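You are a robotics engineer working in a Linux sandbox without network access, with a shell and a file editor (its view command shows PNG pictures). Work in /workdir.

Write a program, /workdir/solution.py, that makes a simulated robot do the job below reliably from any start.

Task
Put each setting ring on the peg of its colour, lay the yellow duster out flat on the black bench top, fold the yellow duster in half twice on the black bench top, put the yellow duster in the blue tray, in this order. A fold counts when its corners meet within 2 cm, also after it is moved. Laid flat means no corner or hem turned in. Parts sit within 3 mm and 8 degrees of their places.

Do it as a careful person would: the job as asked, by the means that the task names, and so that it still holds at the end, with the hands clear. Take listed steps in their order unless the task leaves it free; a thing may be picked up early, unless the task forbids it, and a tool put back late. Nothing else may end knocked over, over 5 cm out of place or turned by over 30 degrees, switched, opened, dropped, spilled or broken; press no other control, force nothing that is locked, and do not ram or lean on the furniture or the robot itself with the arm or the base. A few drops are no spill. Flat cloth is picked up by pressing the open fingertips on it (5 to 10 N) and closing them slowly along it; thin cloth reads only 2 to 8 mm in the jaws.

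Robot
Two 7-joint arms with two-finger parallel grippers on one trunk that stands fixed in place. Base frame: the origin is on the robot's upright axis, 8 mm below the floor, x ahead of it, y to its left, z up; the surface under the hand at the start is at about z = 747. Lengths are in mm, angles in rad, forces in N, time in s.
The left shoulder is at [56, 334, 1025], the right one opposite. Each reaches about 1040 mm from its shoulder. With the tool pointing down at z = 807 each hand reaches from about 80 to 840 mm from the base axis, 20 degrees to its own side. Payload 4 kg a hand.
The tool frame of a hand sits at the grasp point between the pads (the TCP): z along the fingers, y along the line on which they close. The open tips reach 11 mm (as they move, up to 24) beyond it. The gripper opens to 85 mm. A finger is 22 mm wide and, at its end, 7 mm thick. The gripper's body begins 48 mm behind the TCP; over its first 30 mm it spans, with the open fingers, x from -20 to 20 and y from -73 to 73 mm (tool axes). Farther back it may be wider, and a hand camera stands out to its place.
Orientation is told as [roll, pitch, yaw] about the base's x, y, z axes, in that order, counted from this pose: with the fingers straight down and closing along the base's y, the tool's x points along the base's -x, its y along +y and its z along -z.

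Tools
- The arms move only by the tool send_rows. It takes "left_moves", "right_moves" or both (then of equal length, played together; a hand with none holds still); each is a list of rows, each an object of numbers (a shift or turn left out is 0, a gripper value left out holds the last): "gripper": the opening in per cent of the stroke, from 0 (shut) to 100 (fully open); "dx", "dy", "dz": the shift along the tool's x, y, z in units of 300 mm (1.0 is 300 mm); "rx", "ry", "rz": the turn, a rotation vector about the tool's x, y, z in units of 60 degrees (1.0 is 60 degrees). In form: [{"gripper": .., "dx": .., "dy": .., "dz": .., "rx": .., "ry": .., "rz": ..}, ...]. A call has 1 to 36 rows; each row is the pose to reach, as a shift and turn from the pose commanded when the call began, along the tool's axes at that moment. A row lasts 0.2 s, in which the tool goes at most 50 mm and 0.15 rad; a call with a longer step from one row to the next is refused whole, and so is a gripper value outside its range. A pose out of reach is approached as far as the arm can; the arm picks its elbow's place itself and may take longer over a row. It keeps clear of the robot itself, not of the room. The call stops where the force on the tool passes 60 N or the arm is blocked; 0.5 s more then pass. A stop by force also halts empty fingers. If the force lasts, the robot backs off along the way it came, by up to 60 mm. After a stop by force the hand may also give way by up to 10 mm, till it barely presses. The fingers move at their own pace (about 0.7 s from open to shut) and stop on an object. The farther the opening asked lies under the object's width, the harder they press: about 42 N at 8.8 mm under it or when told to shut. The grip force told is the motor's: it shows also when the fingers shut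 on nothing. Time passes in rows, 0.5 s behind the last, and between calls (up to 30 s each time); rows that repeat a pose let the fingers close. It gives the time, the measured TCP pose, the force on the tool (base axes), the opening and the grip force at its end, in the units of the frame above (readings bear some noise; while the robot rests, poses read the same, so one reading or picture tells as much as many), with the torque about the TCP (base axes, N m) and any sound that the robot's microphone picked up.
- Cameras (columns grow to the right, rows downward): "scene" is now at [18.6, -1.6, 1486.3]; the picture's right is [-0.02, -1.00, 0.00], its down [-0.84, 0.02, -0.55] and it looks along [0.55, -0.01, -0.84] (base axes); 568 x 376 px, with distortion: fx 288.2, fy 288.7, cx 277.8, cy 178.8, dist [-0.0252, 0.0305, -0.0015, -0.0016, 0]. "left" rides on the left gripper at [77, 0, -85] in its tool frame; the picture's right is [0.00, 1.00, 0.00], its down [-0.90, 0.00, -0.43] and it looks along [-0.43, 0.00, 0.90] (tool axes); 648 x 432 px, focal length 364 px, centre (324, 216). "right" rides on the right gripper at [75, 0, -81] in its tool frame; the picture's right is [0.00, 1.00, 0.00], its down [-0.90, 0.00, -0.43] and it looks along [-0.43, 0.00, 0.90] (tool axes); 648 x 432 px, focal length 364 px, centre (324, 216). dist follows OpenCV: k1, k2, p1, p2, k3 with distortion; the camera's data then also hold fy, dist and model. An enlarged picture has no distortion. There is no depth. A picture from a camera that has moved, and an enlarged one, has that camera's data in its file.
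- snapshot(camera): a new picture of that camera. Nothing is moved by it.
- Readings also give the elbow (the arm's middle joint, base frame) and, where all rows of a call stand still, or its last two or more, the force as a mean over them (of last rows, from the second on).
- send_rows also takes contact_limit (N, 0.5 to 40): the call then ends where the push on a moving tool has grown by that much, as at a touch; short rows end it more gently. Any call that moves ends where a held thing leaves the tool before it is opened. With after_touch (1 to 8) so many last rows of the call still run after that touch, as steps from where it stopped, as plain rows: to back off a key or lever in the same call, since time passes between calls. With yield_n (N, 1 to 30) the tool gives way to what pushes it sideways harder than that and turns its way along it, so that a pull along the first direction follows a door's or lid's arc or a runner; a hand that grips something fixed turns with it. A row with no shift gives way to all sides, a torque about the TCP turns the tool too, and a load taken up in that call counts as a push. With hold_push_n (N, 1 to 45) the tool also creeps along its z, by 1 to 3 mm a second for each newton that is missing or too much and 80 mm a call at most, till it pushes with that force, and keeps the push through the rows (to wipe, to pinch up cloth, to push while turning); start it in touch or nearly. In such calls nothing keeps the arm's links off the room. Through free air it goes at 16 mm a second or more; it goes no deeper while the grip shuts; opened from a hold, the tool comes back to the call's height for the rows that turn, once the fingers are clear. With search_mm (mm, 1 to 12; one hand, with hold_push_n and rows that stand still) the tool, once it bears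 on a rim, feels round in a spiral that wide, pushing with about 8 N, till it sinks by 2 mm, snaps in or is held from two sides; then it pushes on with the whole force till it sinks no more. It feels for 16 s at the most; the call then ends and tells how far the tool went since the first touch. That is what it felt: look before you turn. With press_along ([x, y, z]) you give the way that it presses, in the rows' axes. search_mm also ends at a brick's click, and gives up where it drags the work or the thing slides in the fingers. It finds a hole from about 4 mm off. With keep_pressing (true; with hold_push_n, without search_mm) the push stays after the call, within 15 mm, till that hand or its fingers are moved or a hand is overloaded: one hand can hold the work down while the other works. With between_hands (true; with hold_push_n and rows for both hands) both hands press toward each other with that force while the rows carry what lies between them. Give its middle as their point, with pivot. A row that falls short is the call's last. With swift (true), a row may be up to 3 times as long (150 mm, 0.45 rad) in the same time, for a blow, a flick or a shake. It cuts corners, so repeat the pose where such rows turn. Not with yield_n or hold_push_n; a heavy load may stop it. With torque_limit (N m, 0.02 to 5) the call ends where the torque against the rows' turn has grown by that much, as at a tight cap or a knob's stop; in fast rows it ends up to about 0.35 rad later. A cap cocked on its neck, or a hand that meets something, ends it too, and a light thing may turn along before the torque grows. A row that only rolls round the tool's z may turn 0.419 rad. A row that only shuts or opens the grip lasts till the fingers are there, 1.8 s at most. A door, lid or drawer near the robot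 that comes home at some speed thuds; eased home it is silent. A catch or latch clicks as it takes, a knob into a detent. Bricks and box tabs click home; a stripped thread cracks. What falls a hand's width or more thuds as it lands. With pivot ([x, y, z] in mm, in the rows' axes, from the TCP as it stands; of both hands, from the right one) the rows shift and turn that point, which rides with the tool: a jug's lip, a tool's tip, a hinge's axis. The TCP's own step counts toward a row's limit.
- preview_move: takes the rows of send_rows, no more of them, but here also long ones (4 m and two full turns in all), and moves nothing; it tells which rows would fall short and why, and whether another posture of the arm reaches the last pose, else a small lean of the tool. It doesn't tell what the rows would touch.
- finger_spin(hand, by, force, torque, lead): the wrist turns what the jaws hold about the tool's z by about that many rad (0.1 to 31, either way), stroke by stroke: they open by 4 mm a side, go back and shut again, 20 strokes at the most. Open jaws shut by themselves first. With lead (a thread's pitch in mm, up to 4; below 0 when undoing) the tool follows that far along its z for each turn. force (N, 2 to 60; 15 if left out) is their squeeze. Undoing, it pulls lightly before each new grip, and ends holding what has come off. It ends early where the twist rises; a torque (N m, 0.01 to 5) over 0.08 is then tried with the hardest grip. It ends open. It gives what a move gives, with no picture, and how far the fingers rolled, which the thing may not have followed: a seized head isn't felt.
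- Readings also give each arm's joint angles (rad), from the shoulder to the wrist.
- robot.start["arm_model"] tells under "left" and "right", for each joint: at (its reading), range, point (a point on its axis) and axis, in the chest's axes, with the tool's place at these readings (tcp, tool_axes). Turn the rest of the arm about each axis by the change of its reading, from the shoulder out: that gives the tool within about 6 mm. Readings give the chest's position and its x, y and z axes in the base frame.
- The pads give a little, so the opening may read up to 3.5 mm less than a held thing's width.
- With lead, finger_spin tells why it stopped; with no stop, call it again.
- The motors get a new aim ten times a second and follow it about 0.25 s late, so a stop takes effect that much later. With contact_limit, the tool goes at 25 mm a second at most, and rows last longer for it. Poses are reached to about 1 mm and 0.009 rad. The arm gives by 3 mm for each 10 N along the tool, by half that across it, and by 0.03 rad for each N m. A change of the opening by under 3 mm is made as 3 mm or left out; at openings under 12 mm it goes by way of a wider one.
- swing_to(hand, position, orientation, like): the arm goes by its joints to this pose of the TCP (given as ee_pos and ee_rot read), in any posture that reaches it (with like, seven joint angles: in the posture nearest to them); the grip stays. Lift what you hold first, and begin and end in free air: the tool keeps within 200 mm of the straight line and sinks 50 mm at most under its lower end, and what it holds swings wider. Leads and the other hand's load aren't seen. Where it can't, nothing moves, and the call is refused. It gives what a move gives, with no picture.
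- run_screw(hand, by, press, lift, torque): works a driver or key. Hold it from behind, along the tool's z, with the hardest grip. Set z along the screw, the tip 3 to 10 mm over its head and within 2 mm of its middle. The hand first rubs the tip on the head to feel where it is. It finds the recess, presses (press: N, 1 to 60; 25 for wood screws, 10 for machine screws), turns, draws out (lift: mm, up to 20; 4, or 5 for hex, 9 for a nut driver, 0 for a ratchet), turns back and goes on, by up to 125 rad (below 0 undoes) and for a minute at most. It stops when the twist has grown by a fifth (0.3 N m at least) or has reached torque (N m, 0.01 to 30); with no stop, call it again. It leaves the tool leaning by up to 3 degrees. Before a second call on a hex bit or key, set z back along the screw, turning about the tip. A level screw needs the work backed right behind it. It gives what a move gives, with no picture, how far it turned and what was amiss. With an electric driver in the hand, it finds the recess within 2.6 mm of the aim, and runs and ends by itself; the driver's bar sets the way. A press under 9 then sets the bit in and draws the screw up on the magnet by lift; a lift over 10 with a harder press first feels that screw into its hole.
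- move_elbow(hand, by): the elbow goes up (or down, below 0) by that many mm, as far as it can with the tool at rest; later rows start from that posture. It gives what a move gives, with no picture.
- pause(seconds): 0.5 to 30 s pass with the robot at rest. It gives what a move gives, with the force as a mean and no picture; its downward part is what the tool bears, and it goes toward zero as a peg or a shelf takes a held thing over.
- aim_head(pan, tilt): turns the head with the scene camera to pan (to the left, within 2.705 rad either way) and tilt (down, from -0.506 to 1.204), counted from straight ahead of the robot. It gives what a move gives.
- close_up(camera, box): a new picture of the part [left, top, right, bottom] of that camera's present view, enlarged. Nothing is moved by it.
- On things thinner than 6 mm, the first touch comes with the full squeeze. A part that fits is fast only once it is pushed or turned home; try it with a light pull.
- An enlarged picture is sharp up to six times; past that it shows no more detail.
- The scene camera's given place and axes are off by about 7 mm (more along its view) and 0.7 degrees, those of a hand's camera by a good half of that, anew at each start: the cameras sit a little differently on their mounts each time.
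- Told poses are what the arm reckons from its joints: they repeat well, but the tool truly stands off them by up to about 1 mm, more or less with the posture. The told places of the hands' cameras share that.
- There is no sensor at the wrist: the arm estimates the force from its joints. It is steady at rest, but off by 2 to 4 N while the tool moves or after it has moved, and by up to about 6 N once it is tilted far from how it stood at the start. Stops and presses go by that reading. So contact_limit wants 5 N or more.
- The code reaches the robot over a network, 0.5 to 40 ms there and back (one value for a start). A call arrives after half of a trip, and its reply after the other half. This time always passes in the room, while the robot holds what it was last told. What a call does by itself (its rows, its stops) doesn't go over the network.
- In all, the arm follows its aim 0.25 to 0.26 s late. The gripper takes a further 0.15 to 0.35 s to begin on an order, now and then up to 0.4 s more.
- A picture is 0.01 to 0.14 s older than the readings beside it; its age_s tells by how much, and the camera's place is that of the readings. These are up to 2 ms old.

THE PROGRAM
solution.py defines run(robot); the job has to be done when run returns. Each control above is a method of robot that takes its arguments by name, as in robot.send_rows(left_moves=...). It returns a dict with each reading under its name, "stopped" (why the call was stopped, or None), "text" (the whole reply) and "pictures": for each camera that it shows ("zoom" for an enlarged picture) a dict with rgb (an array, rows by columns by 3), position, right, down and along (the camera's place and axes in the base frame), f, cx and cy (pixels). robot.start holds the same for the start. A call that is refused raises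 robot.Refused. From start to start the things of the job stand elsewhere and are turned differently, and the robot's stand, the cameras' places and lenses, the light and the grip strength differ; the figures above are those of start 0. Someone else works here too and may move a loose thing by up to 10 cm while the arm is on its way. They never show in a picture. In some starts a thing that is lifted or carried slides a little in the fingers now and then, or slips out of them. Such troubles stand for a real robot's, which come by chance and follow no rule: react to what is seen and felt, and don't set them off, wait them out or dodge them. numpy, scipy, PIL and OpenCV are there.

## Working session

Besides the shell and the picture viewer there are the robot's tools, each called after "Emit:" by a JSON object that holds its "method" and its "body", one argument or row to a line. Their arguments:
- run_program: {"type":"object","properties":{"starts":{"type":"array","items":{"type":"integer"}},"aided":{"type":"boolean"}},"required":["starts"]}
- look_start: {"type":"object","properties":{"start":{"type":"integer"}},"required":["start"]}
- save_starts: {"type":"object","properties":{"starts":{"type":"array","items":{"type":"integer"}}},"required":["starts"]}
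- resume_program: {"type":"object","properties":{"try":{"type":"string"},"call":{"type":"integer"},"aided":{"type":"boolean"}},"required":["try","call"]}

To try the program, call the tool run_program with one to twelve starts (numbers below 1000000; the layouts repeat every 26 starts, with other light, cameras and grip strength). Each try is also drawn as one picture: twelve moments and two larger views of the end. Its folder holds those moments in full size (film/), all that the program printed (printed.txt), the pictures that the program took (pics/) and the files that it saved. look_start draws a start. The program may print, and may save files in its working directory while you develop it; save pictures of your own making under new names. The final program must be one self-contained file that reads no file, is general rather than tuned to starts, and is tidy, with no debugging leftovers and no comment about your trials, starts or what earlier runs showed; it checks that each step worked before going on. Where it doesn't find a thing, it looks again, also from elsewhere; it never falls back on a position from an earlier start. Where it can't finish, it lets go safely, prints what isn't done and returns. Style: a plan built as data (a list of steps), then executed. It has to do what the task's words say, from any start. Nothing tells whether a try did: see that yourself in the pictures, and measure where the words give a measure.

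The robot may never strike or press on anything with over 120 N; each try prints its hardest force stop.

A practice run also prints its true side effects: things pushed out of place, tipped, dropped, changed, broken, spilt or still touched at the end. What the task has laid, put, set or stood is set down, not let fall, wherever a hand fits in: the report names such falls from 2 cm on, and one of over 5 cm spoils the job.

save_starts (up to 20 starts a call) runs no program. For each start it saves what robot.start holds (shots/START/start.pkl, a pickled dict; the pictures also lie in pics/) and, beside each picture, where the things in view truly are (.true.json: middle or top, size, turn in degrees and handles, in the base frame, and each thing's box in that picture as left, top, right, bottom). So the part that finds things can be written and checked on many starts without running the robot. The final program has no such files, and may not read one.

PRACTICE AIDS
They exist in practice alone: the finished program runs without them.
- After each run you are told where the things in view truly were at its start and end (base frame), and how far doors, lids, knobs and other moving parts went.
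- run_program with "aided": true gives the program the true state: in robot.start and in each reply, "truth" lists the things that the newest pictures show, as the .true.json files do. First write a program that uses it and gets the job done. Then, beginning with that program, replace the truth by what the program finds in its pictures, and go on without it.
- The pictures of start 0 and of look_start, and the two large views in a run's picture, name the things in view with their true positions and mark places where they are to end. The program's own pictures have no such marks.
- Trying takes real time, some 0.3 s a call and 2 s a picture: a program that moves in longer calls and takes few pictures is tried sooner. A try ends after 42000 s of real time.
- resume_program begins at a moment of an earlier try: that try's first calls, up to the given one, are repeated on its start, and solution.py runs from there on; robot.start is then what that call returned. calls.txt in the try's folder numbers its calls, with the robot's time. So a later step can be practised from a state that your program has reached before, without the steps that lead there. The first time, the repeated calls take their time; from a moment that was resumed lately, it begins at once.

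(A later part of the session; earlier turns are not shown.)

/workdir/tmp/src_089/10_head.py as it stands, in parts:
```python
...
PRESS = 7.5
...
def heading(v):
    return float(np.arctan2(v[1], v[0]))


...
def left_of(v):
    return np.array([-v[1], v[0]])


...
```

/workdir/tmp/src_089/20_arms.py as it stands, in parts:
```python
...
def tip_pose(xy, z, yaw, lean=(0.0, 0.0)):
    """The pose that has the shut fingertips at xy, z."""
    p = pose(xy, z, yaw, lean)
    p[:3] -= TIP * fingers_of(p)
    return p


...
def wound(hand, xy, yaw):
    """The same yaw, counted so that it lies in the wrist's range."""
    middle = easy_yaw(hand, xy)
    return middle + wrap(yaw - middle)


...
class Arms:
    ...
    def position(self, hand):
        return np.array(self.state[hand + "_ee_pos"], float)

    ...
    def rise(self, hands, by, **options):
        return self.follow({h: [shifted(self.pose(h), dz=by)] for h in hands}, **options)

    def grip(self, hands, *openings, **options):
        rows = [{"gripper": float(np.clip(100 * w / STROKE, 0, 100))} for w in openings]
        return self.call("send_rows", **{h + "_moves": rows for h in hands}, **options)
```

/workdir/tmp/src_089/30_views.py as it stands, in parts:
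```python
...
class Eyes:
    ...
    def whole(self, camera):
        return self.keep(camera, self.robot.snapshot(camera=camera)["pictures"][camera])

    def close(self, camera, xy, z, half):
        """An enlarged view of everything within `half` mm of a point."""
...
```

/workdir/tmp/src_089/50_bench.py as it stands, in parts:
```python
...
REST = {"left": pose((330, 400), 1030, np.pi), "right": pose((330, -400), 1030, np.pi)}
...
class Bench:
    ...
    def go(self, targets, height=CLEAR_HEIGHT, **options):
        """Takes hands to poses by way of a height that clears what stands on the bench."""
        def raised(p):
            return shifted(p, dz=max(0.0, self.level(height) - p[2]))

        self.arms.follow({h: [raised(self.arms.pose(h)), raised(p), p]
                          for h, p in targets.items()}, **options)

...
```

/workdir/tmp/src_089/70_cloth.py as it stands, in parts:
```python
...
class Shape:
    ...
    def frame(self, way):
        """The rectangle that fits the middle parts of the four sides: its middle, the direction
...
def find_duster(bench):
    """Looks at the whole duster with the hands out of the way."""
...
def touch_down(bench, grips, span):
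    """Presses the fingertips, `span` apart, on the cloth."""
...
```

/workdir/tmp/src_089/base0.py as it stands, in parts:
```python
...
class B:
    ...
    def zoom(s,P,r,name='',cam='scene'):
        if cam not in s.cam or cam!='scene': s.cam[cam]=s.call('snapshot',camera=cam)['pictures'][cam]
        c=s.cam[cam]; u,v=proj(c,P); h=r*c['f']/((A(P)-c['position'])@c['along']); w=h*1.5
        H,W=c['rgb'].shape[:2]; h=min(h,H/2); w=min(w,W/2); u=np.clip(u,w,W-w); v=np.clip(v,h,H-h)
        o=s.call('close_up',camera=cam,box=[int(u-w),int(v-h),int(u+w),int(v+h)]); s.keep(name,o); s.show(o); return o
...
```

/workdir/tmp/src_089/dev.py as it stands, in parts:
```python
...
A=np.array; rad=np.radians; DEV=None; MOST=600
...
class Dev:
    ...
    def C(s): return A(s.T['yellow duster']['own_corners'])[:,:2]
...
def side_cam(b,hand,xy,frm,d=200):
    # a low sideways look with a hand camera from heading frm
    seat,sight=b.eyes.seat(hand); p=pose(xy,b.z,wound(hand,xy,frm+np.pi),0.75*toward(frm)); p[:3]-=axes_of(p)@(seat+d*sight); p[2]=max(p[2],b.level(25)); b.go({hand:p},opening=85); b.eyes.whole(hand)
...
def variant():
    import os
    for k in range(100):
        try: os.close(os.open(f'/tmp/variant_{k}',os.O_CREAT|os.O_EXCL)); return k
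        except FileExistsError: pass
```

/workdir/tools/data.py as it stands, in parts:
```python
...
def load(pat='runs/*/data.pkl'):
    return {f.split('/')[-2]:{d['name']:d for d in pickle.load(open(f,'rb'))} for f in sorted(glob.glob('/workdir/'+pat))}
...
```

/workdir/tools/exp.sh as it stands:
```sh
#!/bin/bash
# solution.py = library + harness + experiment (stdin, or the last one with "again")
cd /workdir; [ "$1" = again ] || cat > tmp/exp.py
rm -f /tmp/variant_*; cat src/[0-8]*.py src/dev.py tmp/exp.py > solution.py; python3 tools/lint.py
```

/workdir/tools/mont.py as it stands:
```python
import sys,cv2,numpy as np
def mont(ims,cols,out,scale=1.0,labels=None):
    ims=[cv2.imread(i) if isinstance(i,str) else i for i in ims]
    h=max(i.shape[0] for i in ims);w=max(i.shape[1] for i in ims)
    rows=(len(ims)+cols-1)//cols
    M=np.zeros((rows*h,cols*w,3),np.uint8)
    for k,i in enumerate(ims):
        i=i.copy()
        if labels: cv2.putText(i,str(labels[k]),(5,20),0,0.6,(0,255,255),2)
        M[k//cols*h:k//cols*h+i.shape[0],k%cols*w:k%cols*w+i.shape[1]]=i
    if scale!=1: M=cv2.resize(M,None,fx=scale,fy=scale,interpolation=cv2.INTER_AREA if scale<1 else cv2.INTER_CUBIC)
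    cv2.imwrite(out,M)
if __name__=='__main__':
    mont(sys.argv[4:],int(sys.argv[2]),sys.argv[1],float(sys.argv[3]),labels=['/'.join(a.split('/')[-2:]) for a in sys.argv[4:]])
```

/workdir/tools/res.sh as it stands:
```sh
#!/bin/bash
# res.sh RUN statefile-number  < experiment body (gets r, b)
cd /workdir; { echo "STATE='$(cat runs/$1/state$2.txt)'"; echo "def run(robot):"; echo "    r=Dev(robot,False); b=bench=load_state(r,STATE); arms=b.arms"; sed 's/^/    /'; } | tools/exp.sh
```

View /workdir/tmp/a.png

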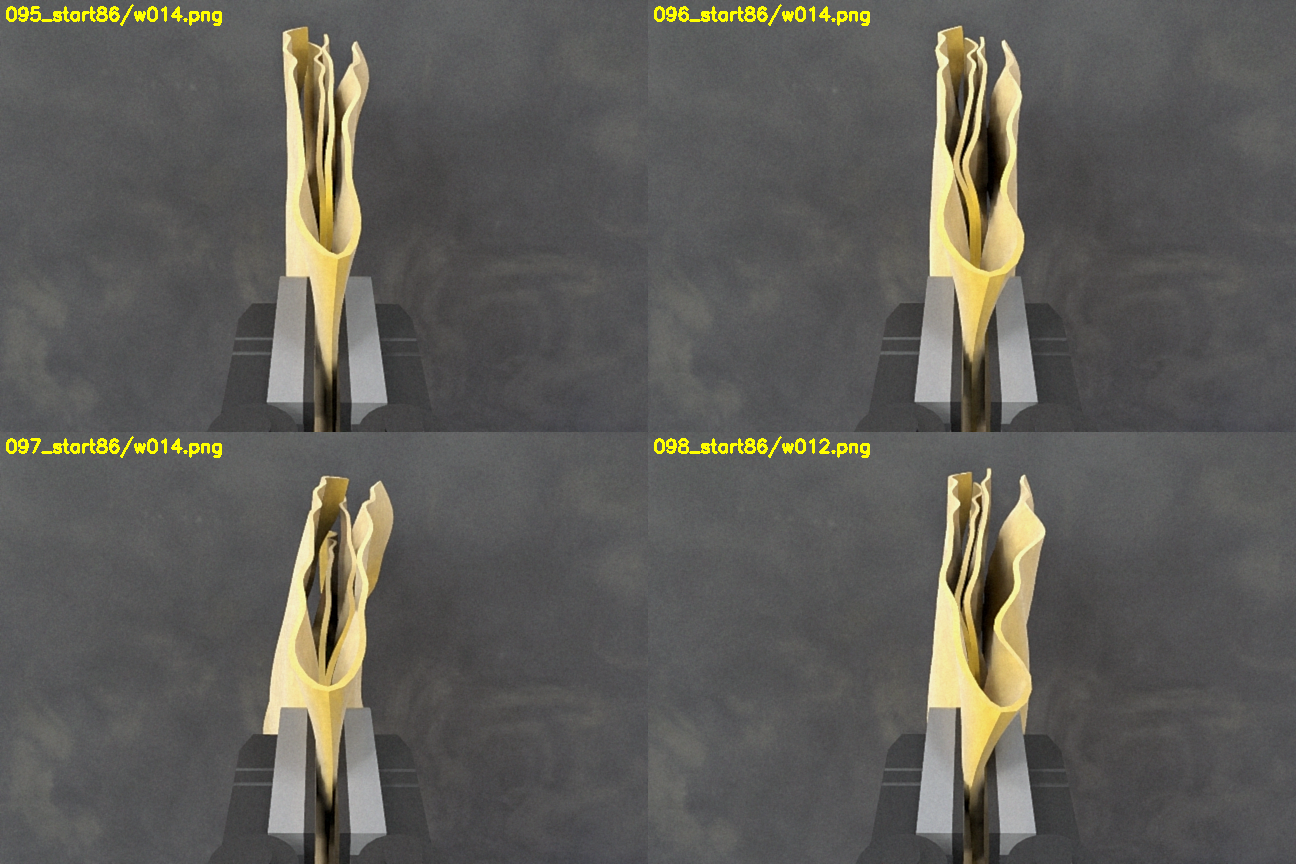

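```bash
cd /workdir; cat > tools/aim2.py <<'E'
import re,glob,sys,numpy as np,pickle
unit=lambda v:v/np.linalg.norm(v); left=lambda v:np.array([-v[1],v[0]]); tw=lambda a:np.array([np.cos(a),np.sin(a)])
fmt=lambda D:' '.join('%3d,%3d'%tuple(np.round(d)) for d in D)
rows=[]
for run in sorted(sum([glob.glob(f'/workdir/runs/{p}_*') for p in sys.argv[1:]],[])):
    S={s['n']:s for s in pickle.load(open(run+'/shapes.pkl','rb'))}
    for part in open(run+'/log.txt').read().split(' STEP '):
        T=re.findall(r'#(\d+) TRUE \S+ \[.*?\] (.*)',part); w=re.findall(r'pinch (.*)',part); rw=re.findall(r'runway \[.*?\] (\S+)',part)
        CC=[np.array(S[int(t[0])]['truth']['own_corners'],float) for t in T]
        if part.startswith('fold the duster in half\n') and rw and len(CC)>1:
            f=re.findall(r'frame \[.*?\] \[(.*?)\]',part)[-1]; a=unit(np.array(f.split(),float)); C=CC[-2][:,:2]; bottom=(C-C.mean(0))@a>0
        if part.startswith('fold the duster in half again') and rw and len(CC)>1 and len(w)==1:
            f=re.findall(r'frame \[(.*?)\] \[(.*?)\] (\S+)',part)[-1]; a=unit(np.array(f[1].split(),float)); m=np.array(f[0].split(),float); C=CC[-2][:,:2]; far=(C-C.mean(0))@a>0
            order=[np.flatnonzero((far==x)&(bottom==y))[0] for x,y in((0,0),(0,1),(1,1),(1,0))]
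            L=[np.array(eval(x))[:2] for x in re.findall(r'\| l (\[.*?\])',part[part.index('strayed'):])]
            P=(C[order]-L[0])@a; drift=(L[1]-L[0])@a; fm=(m-L[0])@a
            a=tw(np.radians(float(rw[0]))); D=CC[-1][order,:2]@np.array([a,-left(a)]).T; D=D[:3]-D[3]; sp=np.linalg.norm(CC[-1][:,None]-CC[-1],axis=2).max()
            aim=-(P[1]+P[2])/2
            rows.append((aim,f"{run[15:17]}/{run.split('start')[1]:>3} bites {part.count('bite')} {w[-1]:11} P {P.round()} aim in {aim:5.1f} out {-(P[0]+P[3])/2:5.1f} frame-true {fm+aim:4.1f} len {f[2]} drift {drift:4.1f} | F2 {fmt(D)} ={sp:3.0f}"))
for _,t in sorted(rows): print(t)
E
python3 tools/aim2.py 065 073 074 078 089
```

```text
89/ 93 bites 1 [3.6, 3.9]  P [-176. -172.  184.  175.] aim in  -6.0 out   0.5 frame-true -4.0 len 359.26 drift  0.5 | F2  -5, -3  -7,  1 -27, 33 = 43
89/ 86 bites 3 [4.1, 4.3]  P [-173. -171.  179.  173.] aim in  -4.4 out  -0.4 frame-true -2.8 len 358.04 drift  0.8 | F2  -2,  0 -17, 14 -16, 12 = 22
78/ 66 bites 0 [3.8, 3.8]  P [-177. -174.  182.  164.] aim in  -4.2 out   6.3 frame-true -2.2 len 358.72 drift  1.6 | F2  -3, -5 -16, 17 -18, 14 = 26
65/ 30 bites 0 [4.0, 3.1]  P [-176. -174.  182.  177.] aim in  -4.1 out  -0.5 frame-true -0.3 len 360.4 drift  0.6 | F2  -7,-11  -7, -2  -1,  0 = 16
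65/ 32 bites 0 [3.6, 3.6]  P [-174. -173.  181.  180.] aim in  -3.9 out  -2.8 frame-true -0.6 len 359.43 drift  0.9 | F2 -13,  2 -15, 11  -1,  0 = 18
89/ 86 bites 1 [3.5, 3.5]  P [-176. -174.  182.  178.] aim in  -3.6 out  -0.6 frame-true -1.5 len 359.78 drift  1.2 | F2  -5, -2 -16, 19  -9,  5 = 25
78/ 84 bites 0 [3.5, 3.1]  P [-179. -175.  182.  175.] aim in  -3.5 out   1.5 frame-true -1.5 len 360.78 drift -0.8 | F2  -7,  1  -5,  5  -3,  1 = 13
73/ 38 bites 0 [3.6, 3.6]  P [-179. -174.  181.  176.] aim in  -3.5 out   1.6 frame-true -0.8 len 360.57 drift  0.0 | F2  -7,  2  -8, 13  -8, 13 = 16
73/ 33 bites 0 [4.4, 3.7]  P [-173. -174.  180.  178.] aim in  -2.8 out  -2.7 frame-true  0.1 len 361.2 drift  0.3 | F2  -4,  3  -5,  6  -5,  5 = 11
73/ 38 bites 0 [3.6, 3.6]  P [-176. -174.  178.  174.] aim in  -2.2 out   0.9 frame-true  1.0 len 357.35 drift  0.4 | F2  -1, -1  -5,  7 -19, 18 = 31
74/ 52 bites 0 [4.1, 4.1]  P [-174. -177.  180.  177.] aim in  -1.9 out  -1.9 frame-true -1.0 len 359.61 drift  1.5 | F2   2, -1  -2,  3  -2, -1 =  6
73/ 36 bites 0 [4.0, 3.5]  P [-176. -176.  179.  178.] aim in  -1.9 out  -1.4 frame-true  1.4 len 360.49 drift  1.2 | F2  -2, -5  -3,  3  -3,  3 =  9
78/ 62 bites 0 [3.6, 3.6]  P [-176. -176.  179.  178.] aim in  -1.6 out  -1.1 frame-true  0.7 len 360.26 drift  1.7 | F2  -1, -4  -4,  2  -3,  1 =  7
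89/ 82 bites 2 [4.8, 4.8]  P [-179. -175.  177.  171.] aim in  -1.0 out   3.8 frame-true  0.5 len 360.84 drift  0.1 | F2 -11, -1 -10,  6  -9,  4 = 15
65/ 34 bites 0 [4.0, 4.0]  P [-168. -177.  179.  179.] aim in  -0.9 out  -5.4 frame-true  1.9 len 359.91 drift  0.8 | F2  -5,  8  -5,  7  -3,  8 = 14
78/ 59 bites 0 [3.9, 3.9]  P [-178. -178.  179.  175.] aim in  -0.9 out   1.9 frame-true  0.3 len 361.24 drift -1.0 | F2  -2,  1  -3,  4  -4,  1 =  8
73/ 29 bites 0 [3.9, 3.6]  P [-166. -177.  179.  183.] aim in  -0.7 out  -8.2 frame-true  2.2 len 360.55 drift  1.4 | F2  -4,  5  -9,  7  -6, 10 = 12
65/ 28 bites 0 [4.1, 4.3]  P [-176. -177.  178.  177.] aim in  -0.4 out  -0.5 frame-true  2.8 len 358.03 drift  0.3 | F2   1, -7  -2,  4  -2,  1 = 11
74/ 54 bites 0 [3.6, 3.6]  P [-179. -176.  177.  174.] aim in  -0.3 out   2.5 frame-true  0.4 len 360.17 drift -0.2 | F2 -15, 12 -13, 17 -11,  6 = 22
74/ 60 bites 0 [3.5, 3.1]  P [-172. -178.  178.  179.] aim in   0.2 out  -3.3 frame-true  1.5 len 360.03 drift  1.3 | F2  -3,  3  -4,  4  -1,  6 =  8
74/ 63 bites 0 [3.9, 3.2]  P [-176. -178.  178.  175.] aim in   0.2 out   0.7 frame-true  0.7 len 358.4 drift  1.7 | F2  -2,  0  -5,  7  -4, -1 = 10
89/ 83 bites 3 [5.1, 4.3]  P [-173. -177.  175.  175.] aim in   0.9 out  -0.9 frame-true  2.4 len 359.3 drift  0.6 | F2  -3, -2  -8, -1  -2,  4 =  9
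74/ 53 bites 0 [4.4, 3.3]  P [-183. -178.  175.  173.] aim in   1.1 out   4.6 frame-true  1.5 len 361.14 drift  0.7 | F2  -8, -2  -7, 18  -5,  2 = 20
89/ 91 bites 3 [5.1, 4.1]  P [-174. -176.  174.  178.] aim in   1.3 out  -2.4 frame-true  2.6 len 359.06 drift  0.5 | F2   0, -2  -4,  2  -2, 13 = 16
89/ 89 bites 1 [5.3, 3.6]  P [-170. -179.  176.  179.] aim in   1.7 out  -4.3 frame-true  3.3 len 361.87 drift  1.3 | F2   3, -3  -4,  0   0,  3 =  8
73/ 40 bites 0 [4.3, 3.7]  P [-165. -178.  175.  178.] aim in   1.9 out  -6.6 frame-true  4.9 len 361.98 drift  1.3 | F2  13, -5  -2,  0   0,  9 = 19
74/ 57 bites 0 [4.0, 4.5]  P [-172. -179.  174.  174.] aim in   2.4 out  -0.8 frame-true  3.4 len 360.4 drift  0.5 | F2   7, -6  -5,  4  -3,  7 = 20
89/105 bites 3 [4.7, 4.7]  P [-175. -181.  176.  178.] aim in   2.5 out  -1.8 frame-true  3.8 len 364.08 drift  1.0 | F2  -3,  5  -6,  2   0,  3 =  7
89/ 92 bites 3 [3.9, 5.7]  P [-170. -179.  174.  174.] aim in   2.8 out  -2.2 frame-true  4.7 len 360.55 drift  1.4 | F2   3, -1  -6,  1  -1,  2 = 10
78/ 55 bites 0 [4.1, 3.7]  P [-169. -181.  175.  175.] aim in   2.9 out  -3.1 frame-true  4.3 len 362.69 drift  1.9 | F2  -1,  0  -1,  3  -1,  3 = 12
89/ 93 bites 3 [4.5, 3.9]  P [-167. -181.  175.  181.] aim in   2.9 out  -7.1 frame-true  4.5 len 363.12 drift  0.8 | F2  -3,  7 -15, 17 -11, 15 = 23
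78/ 64 bites 0 [4.1, 3.7]  P [-166. -178.  173.  176.] aim in   3.0 out  -4.6 frame-true  5.2 len 361.14 drift  1.2 | F2   0,  2  -5,  4  -1,  8 =  8
73/ 38 bites 0 [3.6, 3.6]  P [-167. -181.  173.  179.] aim in   3.6 out  -6.4 frame-true  6.3 len 362.12 drift  2.3 | F2   2,  7 -26, 31  -1,  6 = 41
74/ 56 bites 0 [3.6, 3.6]  P [-174. -182.  174.  176.] aim in   3.8 out  -1.2 frame-true  4.6 len 362.7 drift  1.5 | F2  -5,  1 -11,  7   0,  4 = 13
78/ 61 bites 0 [4.0, 4.4]  P [-167. -181.  174.  182.] aim in   4.0 out  -7.0 frame-true  5.8 len 366.51 drift  0.6 | F2   4, -2  -3,  3  -2, 10 = 14
89/ 78 bites 3 [5.2, 3.6]  P [-173. -183.  173.  175.] aim in   4.7 out  -1.2 frame-true  5.5 len 362.52 drift  0.5 | F2   2, 10  -8, 18   0,  3 = 20
78/ 66 bites 0 [4.5, 3.1]  P [-170. -182.  171.  176.] aim in   5.6 out  -2.9 frame-true  6.4 len 362.98 drift  0.5 | F2  -4, 10 -34, 39  -2,  6 = 51
89/ 80 bites 3 [4.4, 4.0]  P [-174. -179.  164.  178.] aim in   7.8 out  -2.3 frame-true  9.5 len 361.85 drift  1.0 | F2  -4,  4 -19, 16   9,  9 = 29
73/ 35 bites 0 [3.9, 3.9]  P [-167. -181.  155.  176.] aim in  13.0 out  -4.2 frame-true 15.4 len 366.4 drift  0.3 | F2   9, -1  -7,  4  -2,  7 = 17
74/ 67 bites 0 [4.0, 3.6]  P [-170. -185.  158.  176.] aim in  13.4 out  -3.0 frame-true 13.6 len 362.65 drift  0.4 | F2   2,  8 -18, 28   9, 22 = 35
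74/ 58 bites 0 [4.3, 3.6]  P [-169. -177.  125.  176.] aim in  26.0 out  -3.6 frame-true 26.5 len 352.75 drift  1.7 | F2  -1, 28 -15, 32   4,  6 = 36
```

```bash
cd /workdir; cat > tmp/side_exp.py <<'X'
def corners():
    b.eyes.close('scene',middle,b.z,260); return A(r.T['yellow duster']['own_corners'])[:,:2]
shape=find_duster(b); k=variant()
middle, ahead, _, width = shape.frame(0); L=left_of(ahead)
C0=corners(); mid=C0[1:3].mean(0)
off,span,inset=V[k]
xy=mid+off*ahead-inset*L
p=tip_pose(xy,b.z,wound('right',xy,heading(L)))
grips={'right':p}
touch_down(b,grips,span)
side_cam(b,'left',xy+inset*L,heading(L),210); b.eyes.whole('left')
print(V[k],'aim',(arms.position('right')[:2]-mid)@ahead)
for ws in [[w] for w in np.arange(span-9,12,-8)]+[[0,0]]:
    arms.grip(grips,*ws,hold_push_n=PRESS); print(arms.width('right'),(corners()-C0)@ahead,end=' | '); zoom(b,'left',xy+inset*L,36,10)
b.go({'left':REST['left']})
arms.rise(['right'],70); print((corners()-C0)@ahead)
X
{ echo "V=[(-6,63,15),(6,63,15)]"; cat tmp/side_exp.py; } | tools/res.sh 089_start86 237
```

```text
(no output)
```

Emit:
{"method": "resume_program", "body": {
  "try": "089_start86",
  "call": 237,
  "aided": true
}}

```text
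start 86: the program ran to its end; ended at 441 s after 37 calls; force stops 0; side effects: gc cloth is still touched; picture: runs/099_start86/film.png
truly, at the start (base frame, mm): wooden peg stand middle [624.0, 130.0, 764.0], turned -124.0 degrees; white-banded setting ring middle [511.0, 290.0, 752.0], turned -84.0 degrees; blue-banded setting ring middle [461.0, 189.0, 752.0], turned 108.0 degrees; green-banded setting ring middle [716.0, 340.0, 752.0], turned -166.0 degrees; red-banded setting ring middle [413.0, 70.0, 752.0], turned -103.0 degrees; yellow duster middle [774.0, -171.0, 764.0], its own corners [[715.0, -105.0, 748.0], [644.0, -203.0, 746.0], [850.0, -207.0, 746.0], [871.0, -85.0, 746.0]], 28% lying open; black bench top top [651.0, -173.0, 745.0], turned -96.0 degrees; tray top [638.0, -469.0, 749.0], turned -127.0 degrees; blue tray middle [638.0, -469.0, 758.0], turned -127.0 degrees
truly, at the end (base frame, mm): wooden peg stand middle [623.0, 130.0, 764.0], turned -124.0 degrees; white-banded setting ring middle [671.0, 200.0, 770.0], turned -57.0 degrees; blue-banded setting ring middle [642.0, 159.0, 770.0], turned -149.0 degrees; green-banded setting ring middle [612.0, 114.0, 770.0], turned -154.0 degrees; red-banded setting ring middle [578.0, 64.0, 770.0], turned -54.0 degrees; yellow duster middle [445.0, -109.0, 767.0], its own corners [[343.0, -3.0, 746.0], [332.0, -12.0, 746.0], [557.0, -6.0, 746.0], [544.0, -5.0, 746.0]], 40% lying open; black bench top top [651.0, -173.0, 745.0], turned -96.0 degrees; tray top [638.0, -469.0, 749.0], turned -127.0 degrees; brass thumb nut middle [486.0, 622.0, 753.0], turned -96.0 degrees; orange rubber stop middle [611.0, 559.0, 754.0], turned -96.0 degrees; blue push knob middle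 [488.0, 692.0, 758.0], turned -96.0 degrees
(-6, 63, 15) aim -5.745179606482308
55.1 [ 6.1  6.1 -2.  -3. ] | 46.4 [10.2 10.2 -6.9 -7.9] | 37.1 [ 16.2  16.2 -12.8 -13.8] | 28.7 [ 22.3  22.3 -17.8 -18.8] | 21.5 [ 28.4  27.4 -19.7 -21.7] | 12.8 [ 34.5  33.4 -27.6 -28.6] | 3.5 [ 36.5  35.5 -32.6 -38.6] | [ 74.7  61.6 -69.3 -78.3]
```

Emit:
{"method": "resume_program", "body": {
  "try": "089_start86",
  "call": 237,
  "aided": true
}}

```text
start 86: the program ran to its end; ended at 440 s after 37 calls; force stops 0; side effects: gc cloth is still touched; picture: runs/100_start86/film.png
truly, at the start (base frame, mm): wooden peg stand middle [624.0, 130.0, 764.0], turned -124.0 degrees; white-banded setting ring middle [511.0, 290.0, 752.0], turned -84.0 degrees; blue-banded setting ring middle [461.0, 189.0, 752.0], turned 108.0 degrees; green-banded setting ring middle [716.0, 340.0, 752.0], turned -166.0 degrees; red-banded setting ring middle [413.0, 70.0, 752.0], turned -103.0 degrees; yellow duster middle [774.0, -171.0, 764.0], its own corners [[715.0, -105.0, 748.0], [644.0, -203.0, 746.0], [850.0, -207.0, 746.0], [871.0, -85.0, 746.0]], 28% lying open; black bench top top [651.0, -173.0, 745.0], turned -96.0 degrees; tray top [638.0, -469.0, 749.0], turned -127.0 degrees; blue tray middle [638.0, -469.0, 758.0], turned -127.0 degrees
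truly, at the end (base frame, mm): wooden peg stand middle [623.0, 130.0, 764.0], turned -124.0 degrees; white-banded setting ring middle [671.0, 200.0, 770.0], turned -57.0 degrees; blue-banded setting ring middle [642.0, 159.0, 770.0], turned -149.0 degrees; green-banded setting ring middle [612.0, 114.0, 770.0], turned -154.0 degrees; red-banded setting ring middle [578.0, 64.0, 770.0], turned -54.0 degrees; yellow duster middle [452.0, -107.0, 765.0], its own corners [[339.0, 2.0, 747.0], [339.0, -3.0, 746.0], [578.0, -12.0, 746.0], [563.0, -8.0, 746.0]], 41% lying open; black bench top top [651.0, -173.0, 745.0], turned -96.0 degrees; tray top [638.0, -469.0, 749.0], turned -127.0 degrees; brass thumb nut middle [486.0, 622.0, 753.0], turned -96.0 degrees; orange rubber stop middle [611.0, 559.0, 754.0], turned -96.0 degrees; blue push knob middle [488.0, 692.0, 758.0], turned -96.0 degrees
(6, 63, 15) aim 7.083031856338044
55.7 [ 6.1  6.1 -2.  -2. ] | 46.7 [10.2 10.2 -6.9 -7.9] | 37.7 [ 16.2  16.2 -11.8 -12.8] | 29.9 [ 24.3  23.3 -16.8 -17.8] | 20.9 [ 27.3  27.3 -18.8 -23.7] | 13.6 [ 31.4  31.4 -18.7 -27.7] | 4.3 [ 36.5  36.5 -17.7 -26.7] | [ 70.7  68.7 -48.5 -59.4]
```

```bash
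cd /workdir; export PYTHONPATH=$PYTHONPATH:tools; python3 - <<'E'
import glob,cv2
from mont import mont
mont([cv2.imread(f)[::-1,::-1][:330,60:-60].copy() for f in sorted(glob.glob('runs/099_start86/w0*.png')+glob.glob('runs/100_start86/w0*.png'))],7,'tmp/a.png',0.55)
E
```

```text
(no output)
```

View /workdir/tmp/a.png

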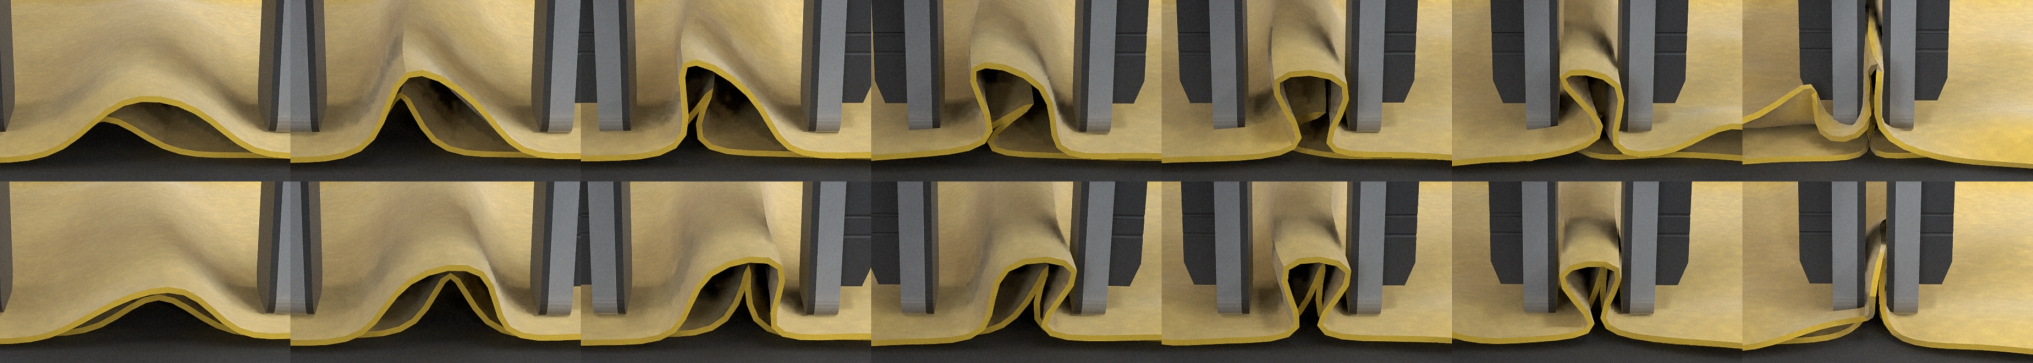

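```bash
cd /workdir; export PYTHONPATH=$PYTHONPATH:tools; cat > tools/kinks.py <<'E'
# true corner heights / sides at every look from the last lay_out to F1
import re,glob,sys,numpy as np
for run in sorted(sum([glob.glob(f'/workdir/runs/{p}_*') for p in sys.argv[1:]],[])):
    L=open(run+'/log.txt').read(); out=[]
    for m in re.finditer(r'#(\d+) TRUE (\S+) (\[.*?\]) (.*)',L):
        C=np.array(eval(m[4])); s=eval(m[3])
        if float(m[2])>0.93 and min(s[:4])>300: out.append(f"   #{m[1]} {s} z{(C[:,2]-C[:,2].min()).tolist()} near {np.sort(np.argsort(C[:,0])[:2])}")
    print(run[14:]); print('\n'.join(out[:9]))
E
python3 tools/kinks.py 089
```

```text
089_start105
   #163 [349, 349, 354, 349, 499, 492] z[0, 0, 3, 2] near [0 1]
   #175 [349, 349, 354, 349, 499, 492] z[0, 0, 3, 2] near [0 1]
   #186 [350, 353, 354, 351, 499, 497] z[0, 0, 3, 2] near [0 1]
   #188 [350, 353, 354, 351, 499, 497] z[0, 0, 3, 2] near [0 1]
   #340 [350, 341, 346, 345, 493, 484] z[0, 9, 10, 1] near [2 3]
   #353 [349, 338, 348, 351, 495, 485] z[0, 2, 10, 0] near [2 3]
   #364 [349, 338, 348, 352, 495, 485] z[0, 2, 10, 0] near [2 3]
   #376 [346, 338, 348, 352, 494, 484] z[3, 0, 13, 3] near [2 3]
   #387 [346, 338, 348, 352, 494, 484] z[3, 0, 13, 3] near [2 3]
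089_start78
   #142 [353, 348, 352, 340, 495, 491] z[10, 0, 0, 0] near [2 3]
   #154 [353, 348, 352, 341, 495, 491] z[8, 0, 0, 0] near [2 3]
   #169 [353, 352, 353, 345, 498, 494] z[8, 0, 0, 0] near [2 3]
   #171 [353, 352, 353, 345, 498, 494] z[8, 0, 0, 0] near [2 3]
089_start80
   #260 [345, 351, 338, 346, 496, 481] z[0, 2, 3, 10] near [1 2]
   #272 [346, 351, 337, 345, 496, 479] z[0, 2, 3, 9] near [1 2]
   #285 [353, 352, 344, 345, 500, 485] z[0, 1, 0, 9] near [1 2]
   #298 [353, 352, 345, 345, 500, 486] z[0, 1, 0, 9] near [1 2]
   #312 [354, 353, 346, 345, 501, 487] z[0, 1, 0, 9] near [1 2]
   #314 [354, 353, 346, 345, 501, 487] z[0, 1, 0, 9] near [1 2]
   #517 [335, 345, 344, 334, 497, 463] z[15, 0, 0, 9] near [0 1]
   #529 [335, 345, 342, 335, 496, 463] z[15, 0, 0, 9] near [0 1]
   #542 [342, 351, 342, 339, 501, 470] z[7, 0, 0, 9] near [0 1]
089_start82
   #255 [353, 348, 345, 349, 497, 490] z[0, 0, 0, 0] near [2 3]
   #267 [352, 347, 345, 350, 497, 489] z[0, 0, 0, 0] near [2 3]
   #280 [352, 350, 348, 355, 500, 493] z[0, 0, 0, 0] near [2 3]
   #282 [352, 350, 348, 355, 500, 493] z[0, 0, 0, 0] near [2 3]
   #475 [341, 349, 341, 350, 493, 485] z[0, 3, 0, 0] near [0 3]
   #487 [341, 349, 341, 350, 493, 485] z[0, 3, 0, 0] near [0 3]
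   #500 [351, 349, 350, 350, 500, 491] z[0, 3, 0, 0] near [0 3]
   #502 [351, 349, 350, 350, 500, 491] z[0, 3, 0, 0] near [0 3]
089_start83
   #139 [353, 348, 349, 343, 496, 489] z[1, 0, 0, 1] near [2 3]
   #151 [354, 348, 349, 343, 496, 490] z[1, 0, 0, 1] near [2 3]
   #164 [354, 349, 350, 349, 497, 494] z[1, 0, 0, 0] near [2 3]
   #166 [354, 349, 350, 349, 497, 494] z[1, 0, 0, 0] near [2 3]
089_start86
   #198 [353, 350, 342, 348, 500, 485] z[0, 4, 6, 22] near [0 1]
   #210 [353, 350, 351, 350, 500, 494] z[0, 4, 6, 5] near [0 1]
   #223 [354, 352, 351, 351, 501, 495] z[0, 3, 6, 5] near [0 1]
   #225 [354, 352, 351, 351, 501, 495] z[0, 3, 6, 5] near [0 1]
   #435 [344, 351, 343, 346, 492, 486] z[0, 3, 2, 13] near [0 3]
   #447 [344, 350, 343, 346, 492, 486] z[0, 3, 2, 13] near [0 3]
   #464 [347, 350, 344, 347, 494, 487] z[0, 4, 3, 14] near [0 3]
   #478 [347, 350, 345, 347, 495, 487] z[0, 4, 3, 14] near [0 3]
   #495 [348, 350, 346, 347, 496, 488] z[0, 5, 4, 15] near [0 3]
089_start89
   #139 [355, 346, 351, 344, 498, 489] z[0, 0, 0, 0] near [2 3]
   #151 [354, 346, 351, 344, 497, 489] z[0, 0, 0, 0] near [2 3]
   #164 [354, 352, 352, 352, 502, 495] z[0, 0, 0, 0] near [2 3]
   #166 [354, 352, 352, 352, 502, 495] z[0, 0, 0, 0] near [2 3]
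089_start91
   #166 [332, 348, 346, 355, 492, 484] z[2, 0, 0, 0] near [1 2]
   #178 [334, 348, 346, 352, 492, 484] z[0, 0, 0, 0] near [1 2]
   #191 [349, 350, 354, 352, 497, 498] z[0, 0, 0, 0] near [1 2]
   #193 [349, 350, 354, 352, 497, 498] z[0, 0, 0, 0] near [1 2]
089_start92
   #154 [346, 348, 349, 342, 493, 487] z[5, 0, 0, 1] near [2 3]
   #167 [349, 348, 349, 341, 493, 488] z[4, 0, 0, 1] near [2 3]
   #181 [349, 352, 348, 347, 495, 492] z[4, 0, 0, 0] near [2 3]
   #183 [349, 352, 348, 347, 495, 492] z[4, 0, 0, 0] near [2 3]
089_start93
   #154 [355, 348, 345, 351, 501, 489] z[2, 2, 1, 0] near [2 3]
   #170 [354, 348, 345, 351, 501, 488] z[2, 2, 1, 0] near [2 3]
   #184 [354, 349, 347, 353, 503, 490] z[3, 3, 2, 0] near [2 3]
   #198 [354, 350, 347, 353, 503, 490] z[2, 2, 1, 0] near [2 3]
   #211 [354, 350, 347, 353, 503, 490] z[3, 3, 2, 0] near [2 3]
   #260 [346, 334, 346, 353, 495, 480] z[0, 17, 17, 0] near [1 2]
   #272 [346, 334, 347, 352, 495, 480] z[0, 17, 17, 0] near [1 2]
   #285 [352, 343, 354, 352, 502, 489] z[0, 8, 0, 0] near [1 2]
   #297 [353, 343, 354, 351, 502, 489] z[0, 8, 0, 0] near [1 2]
```

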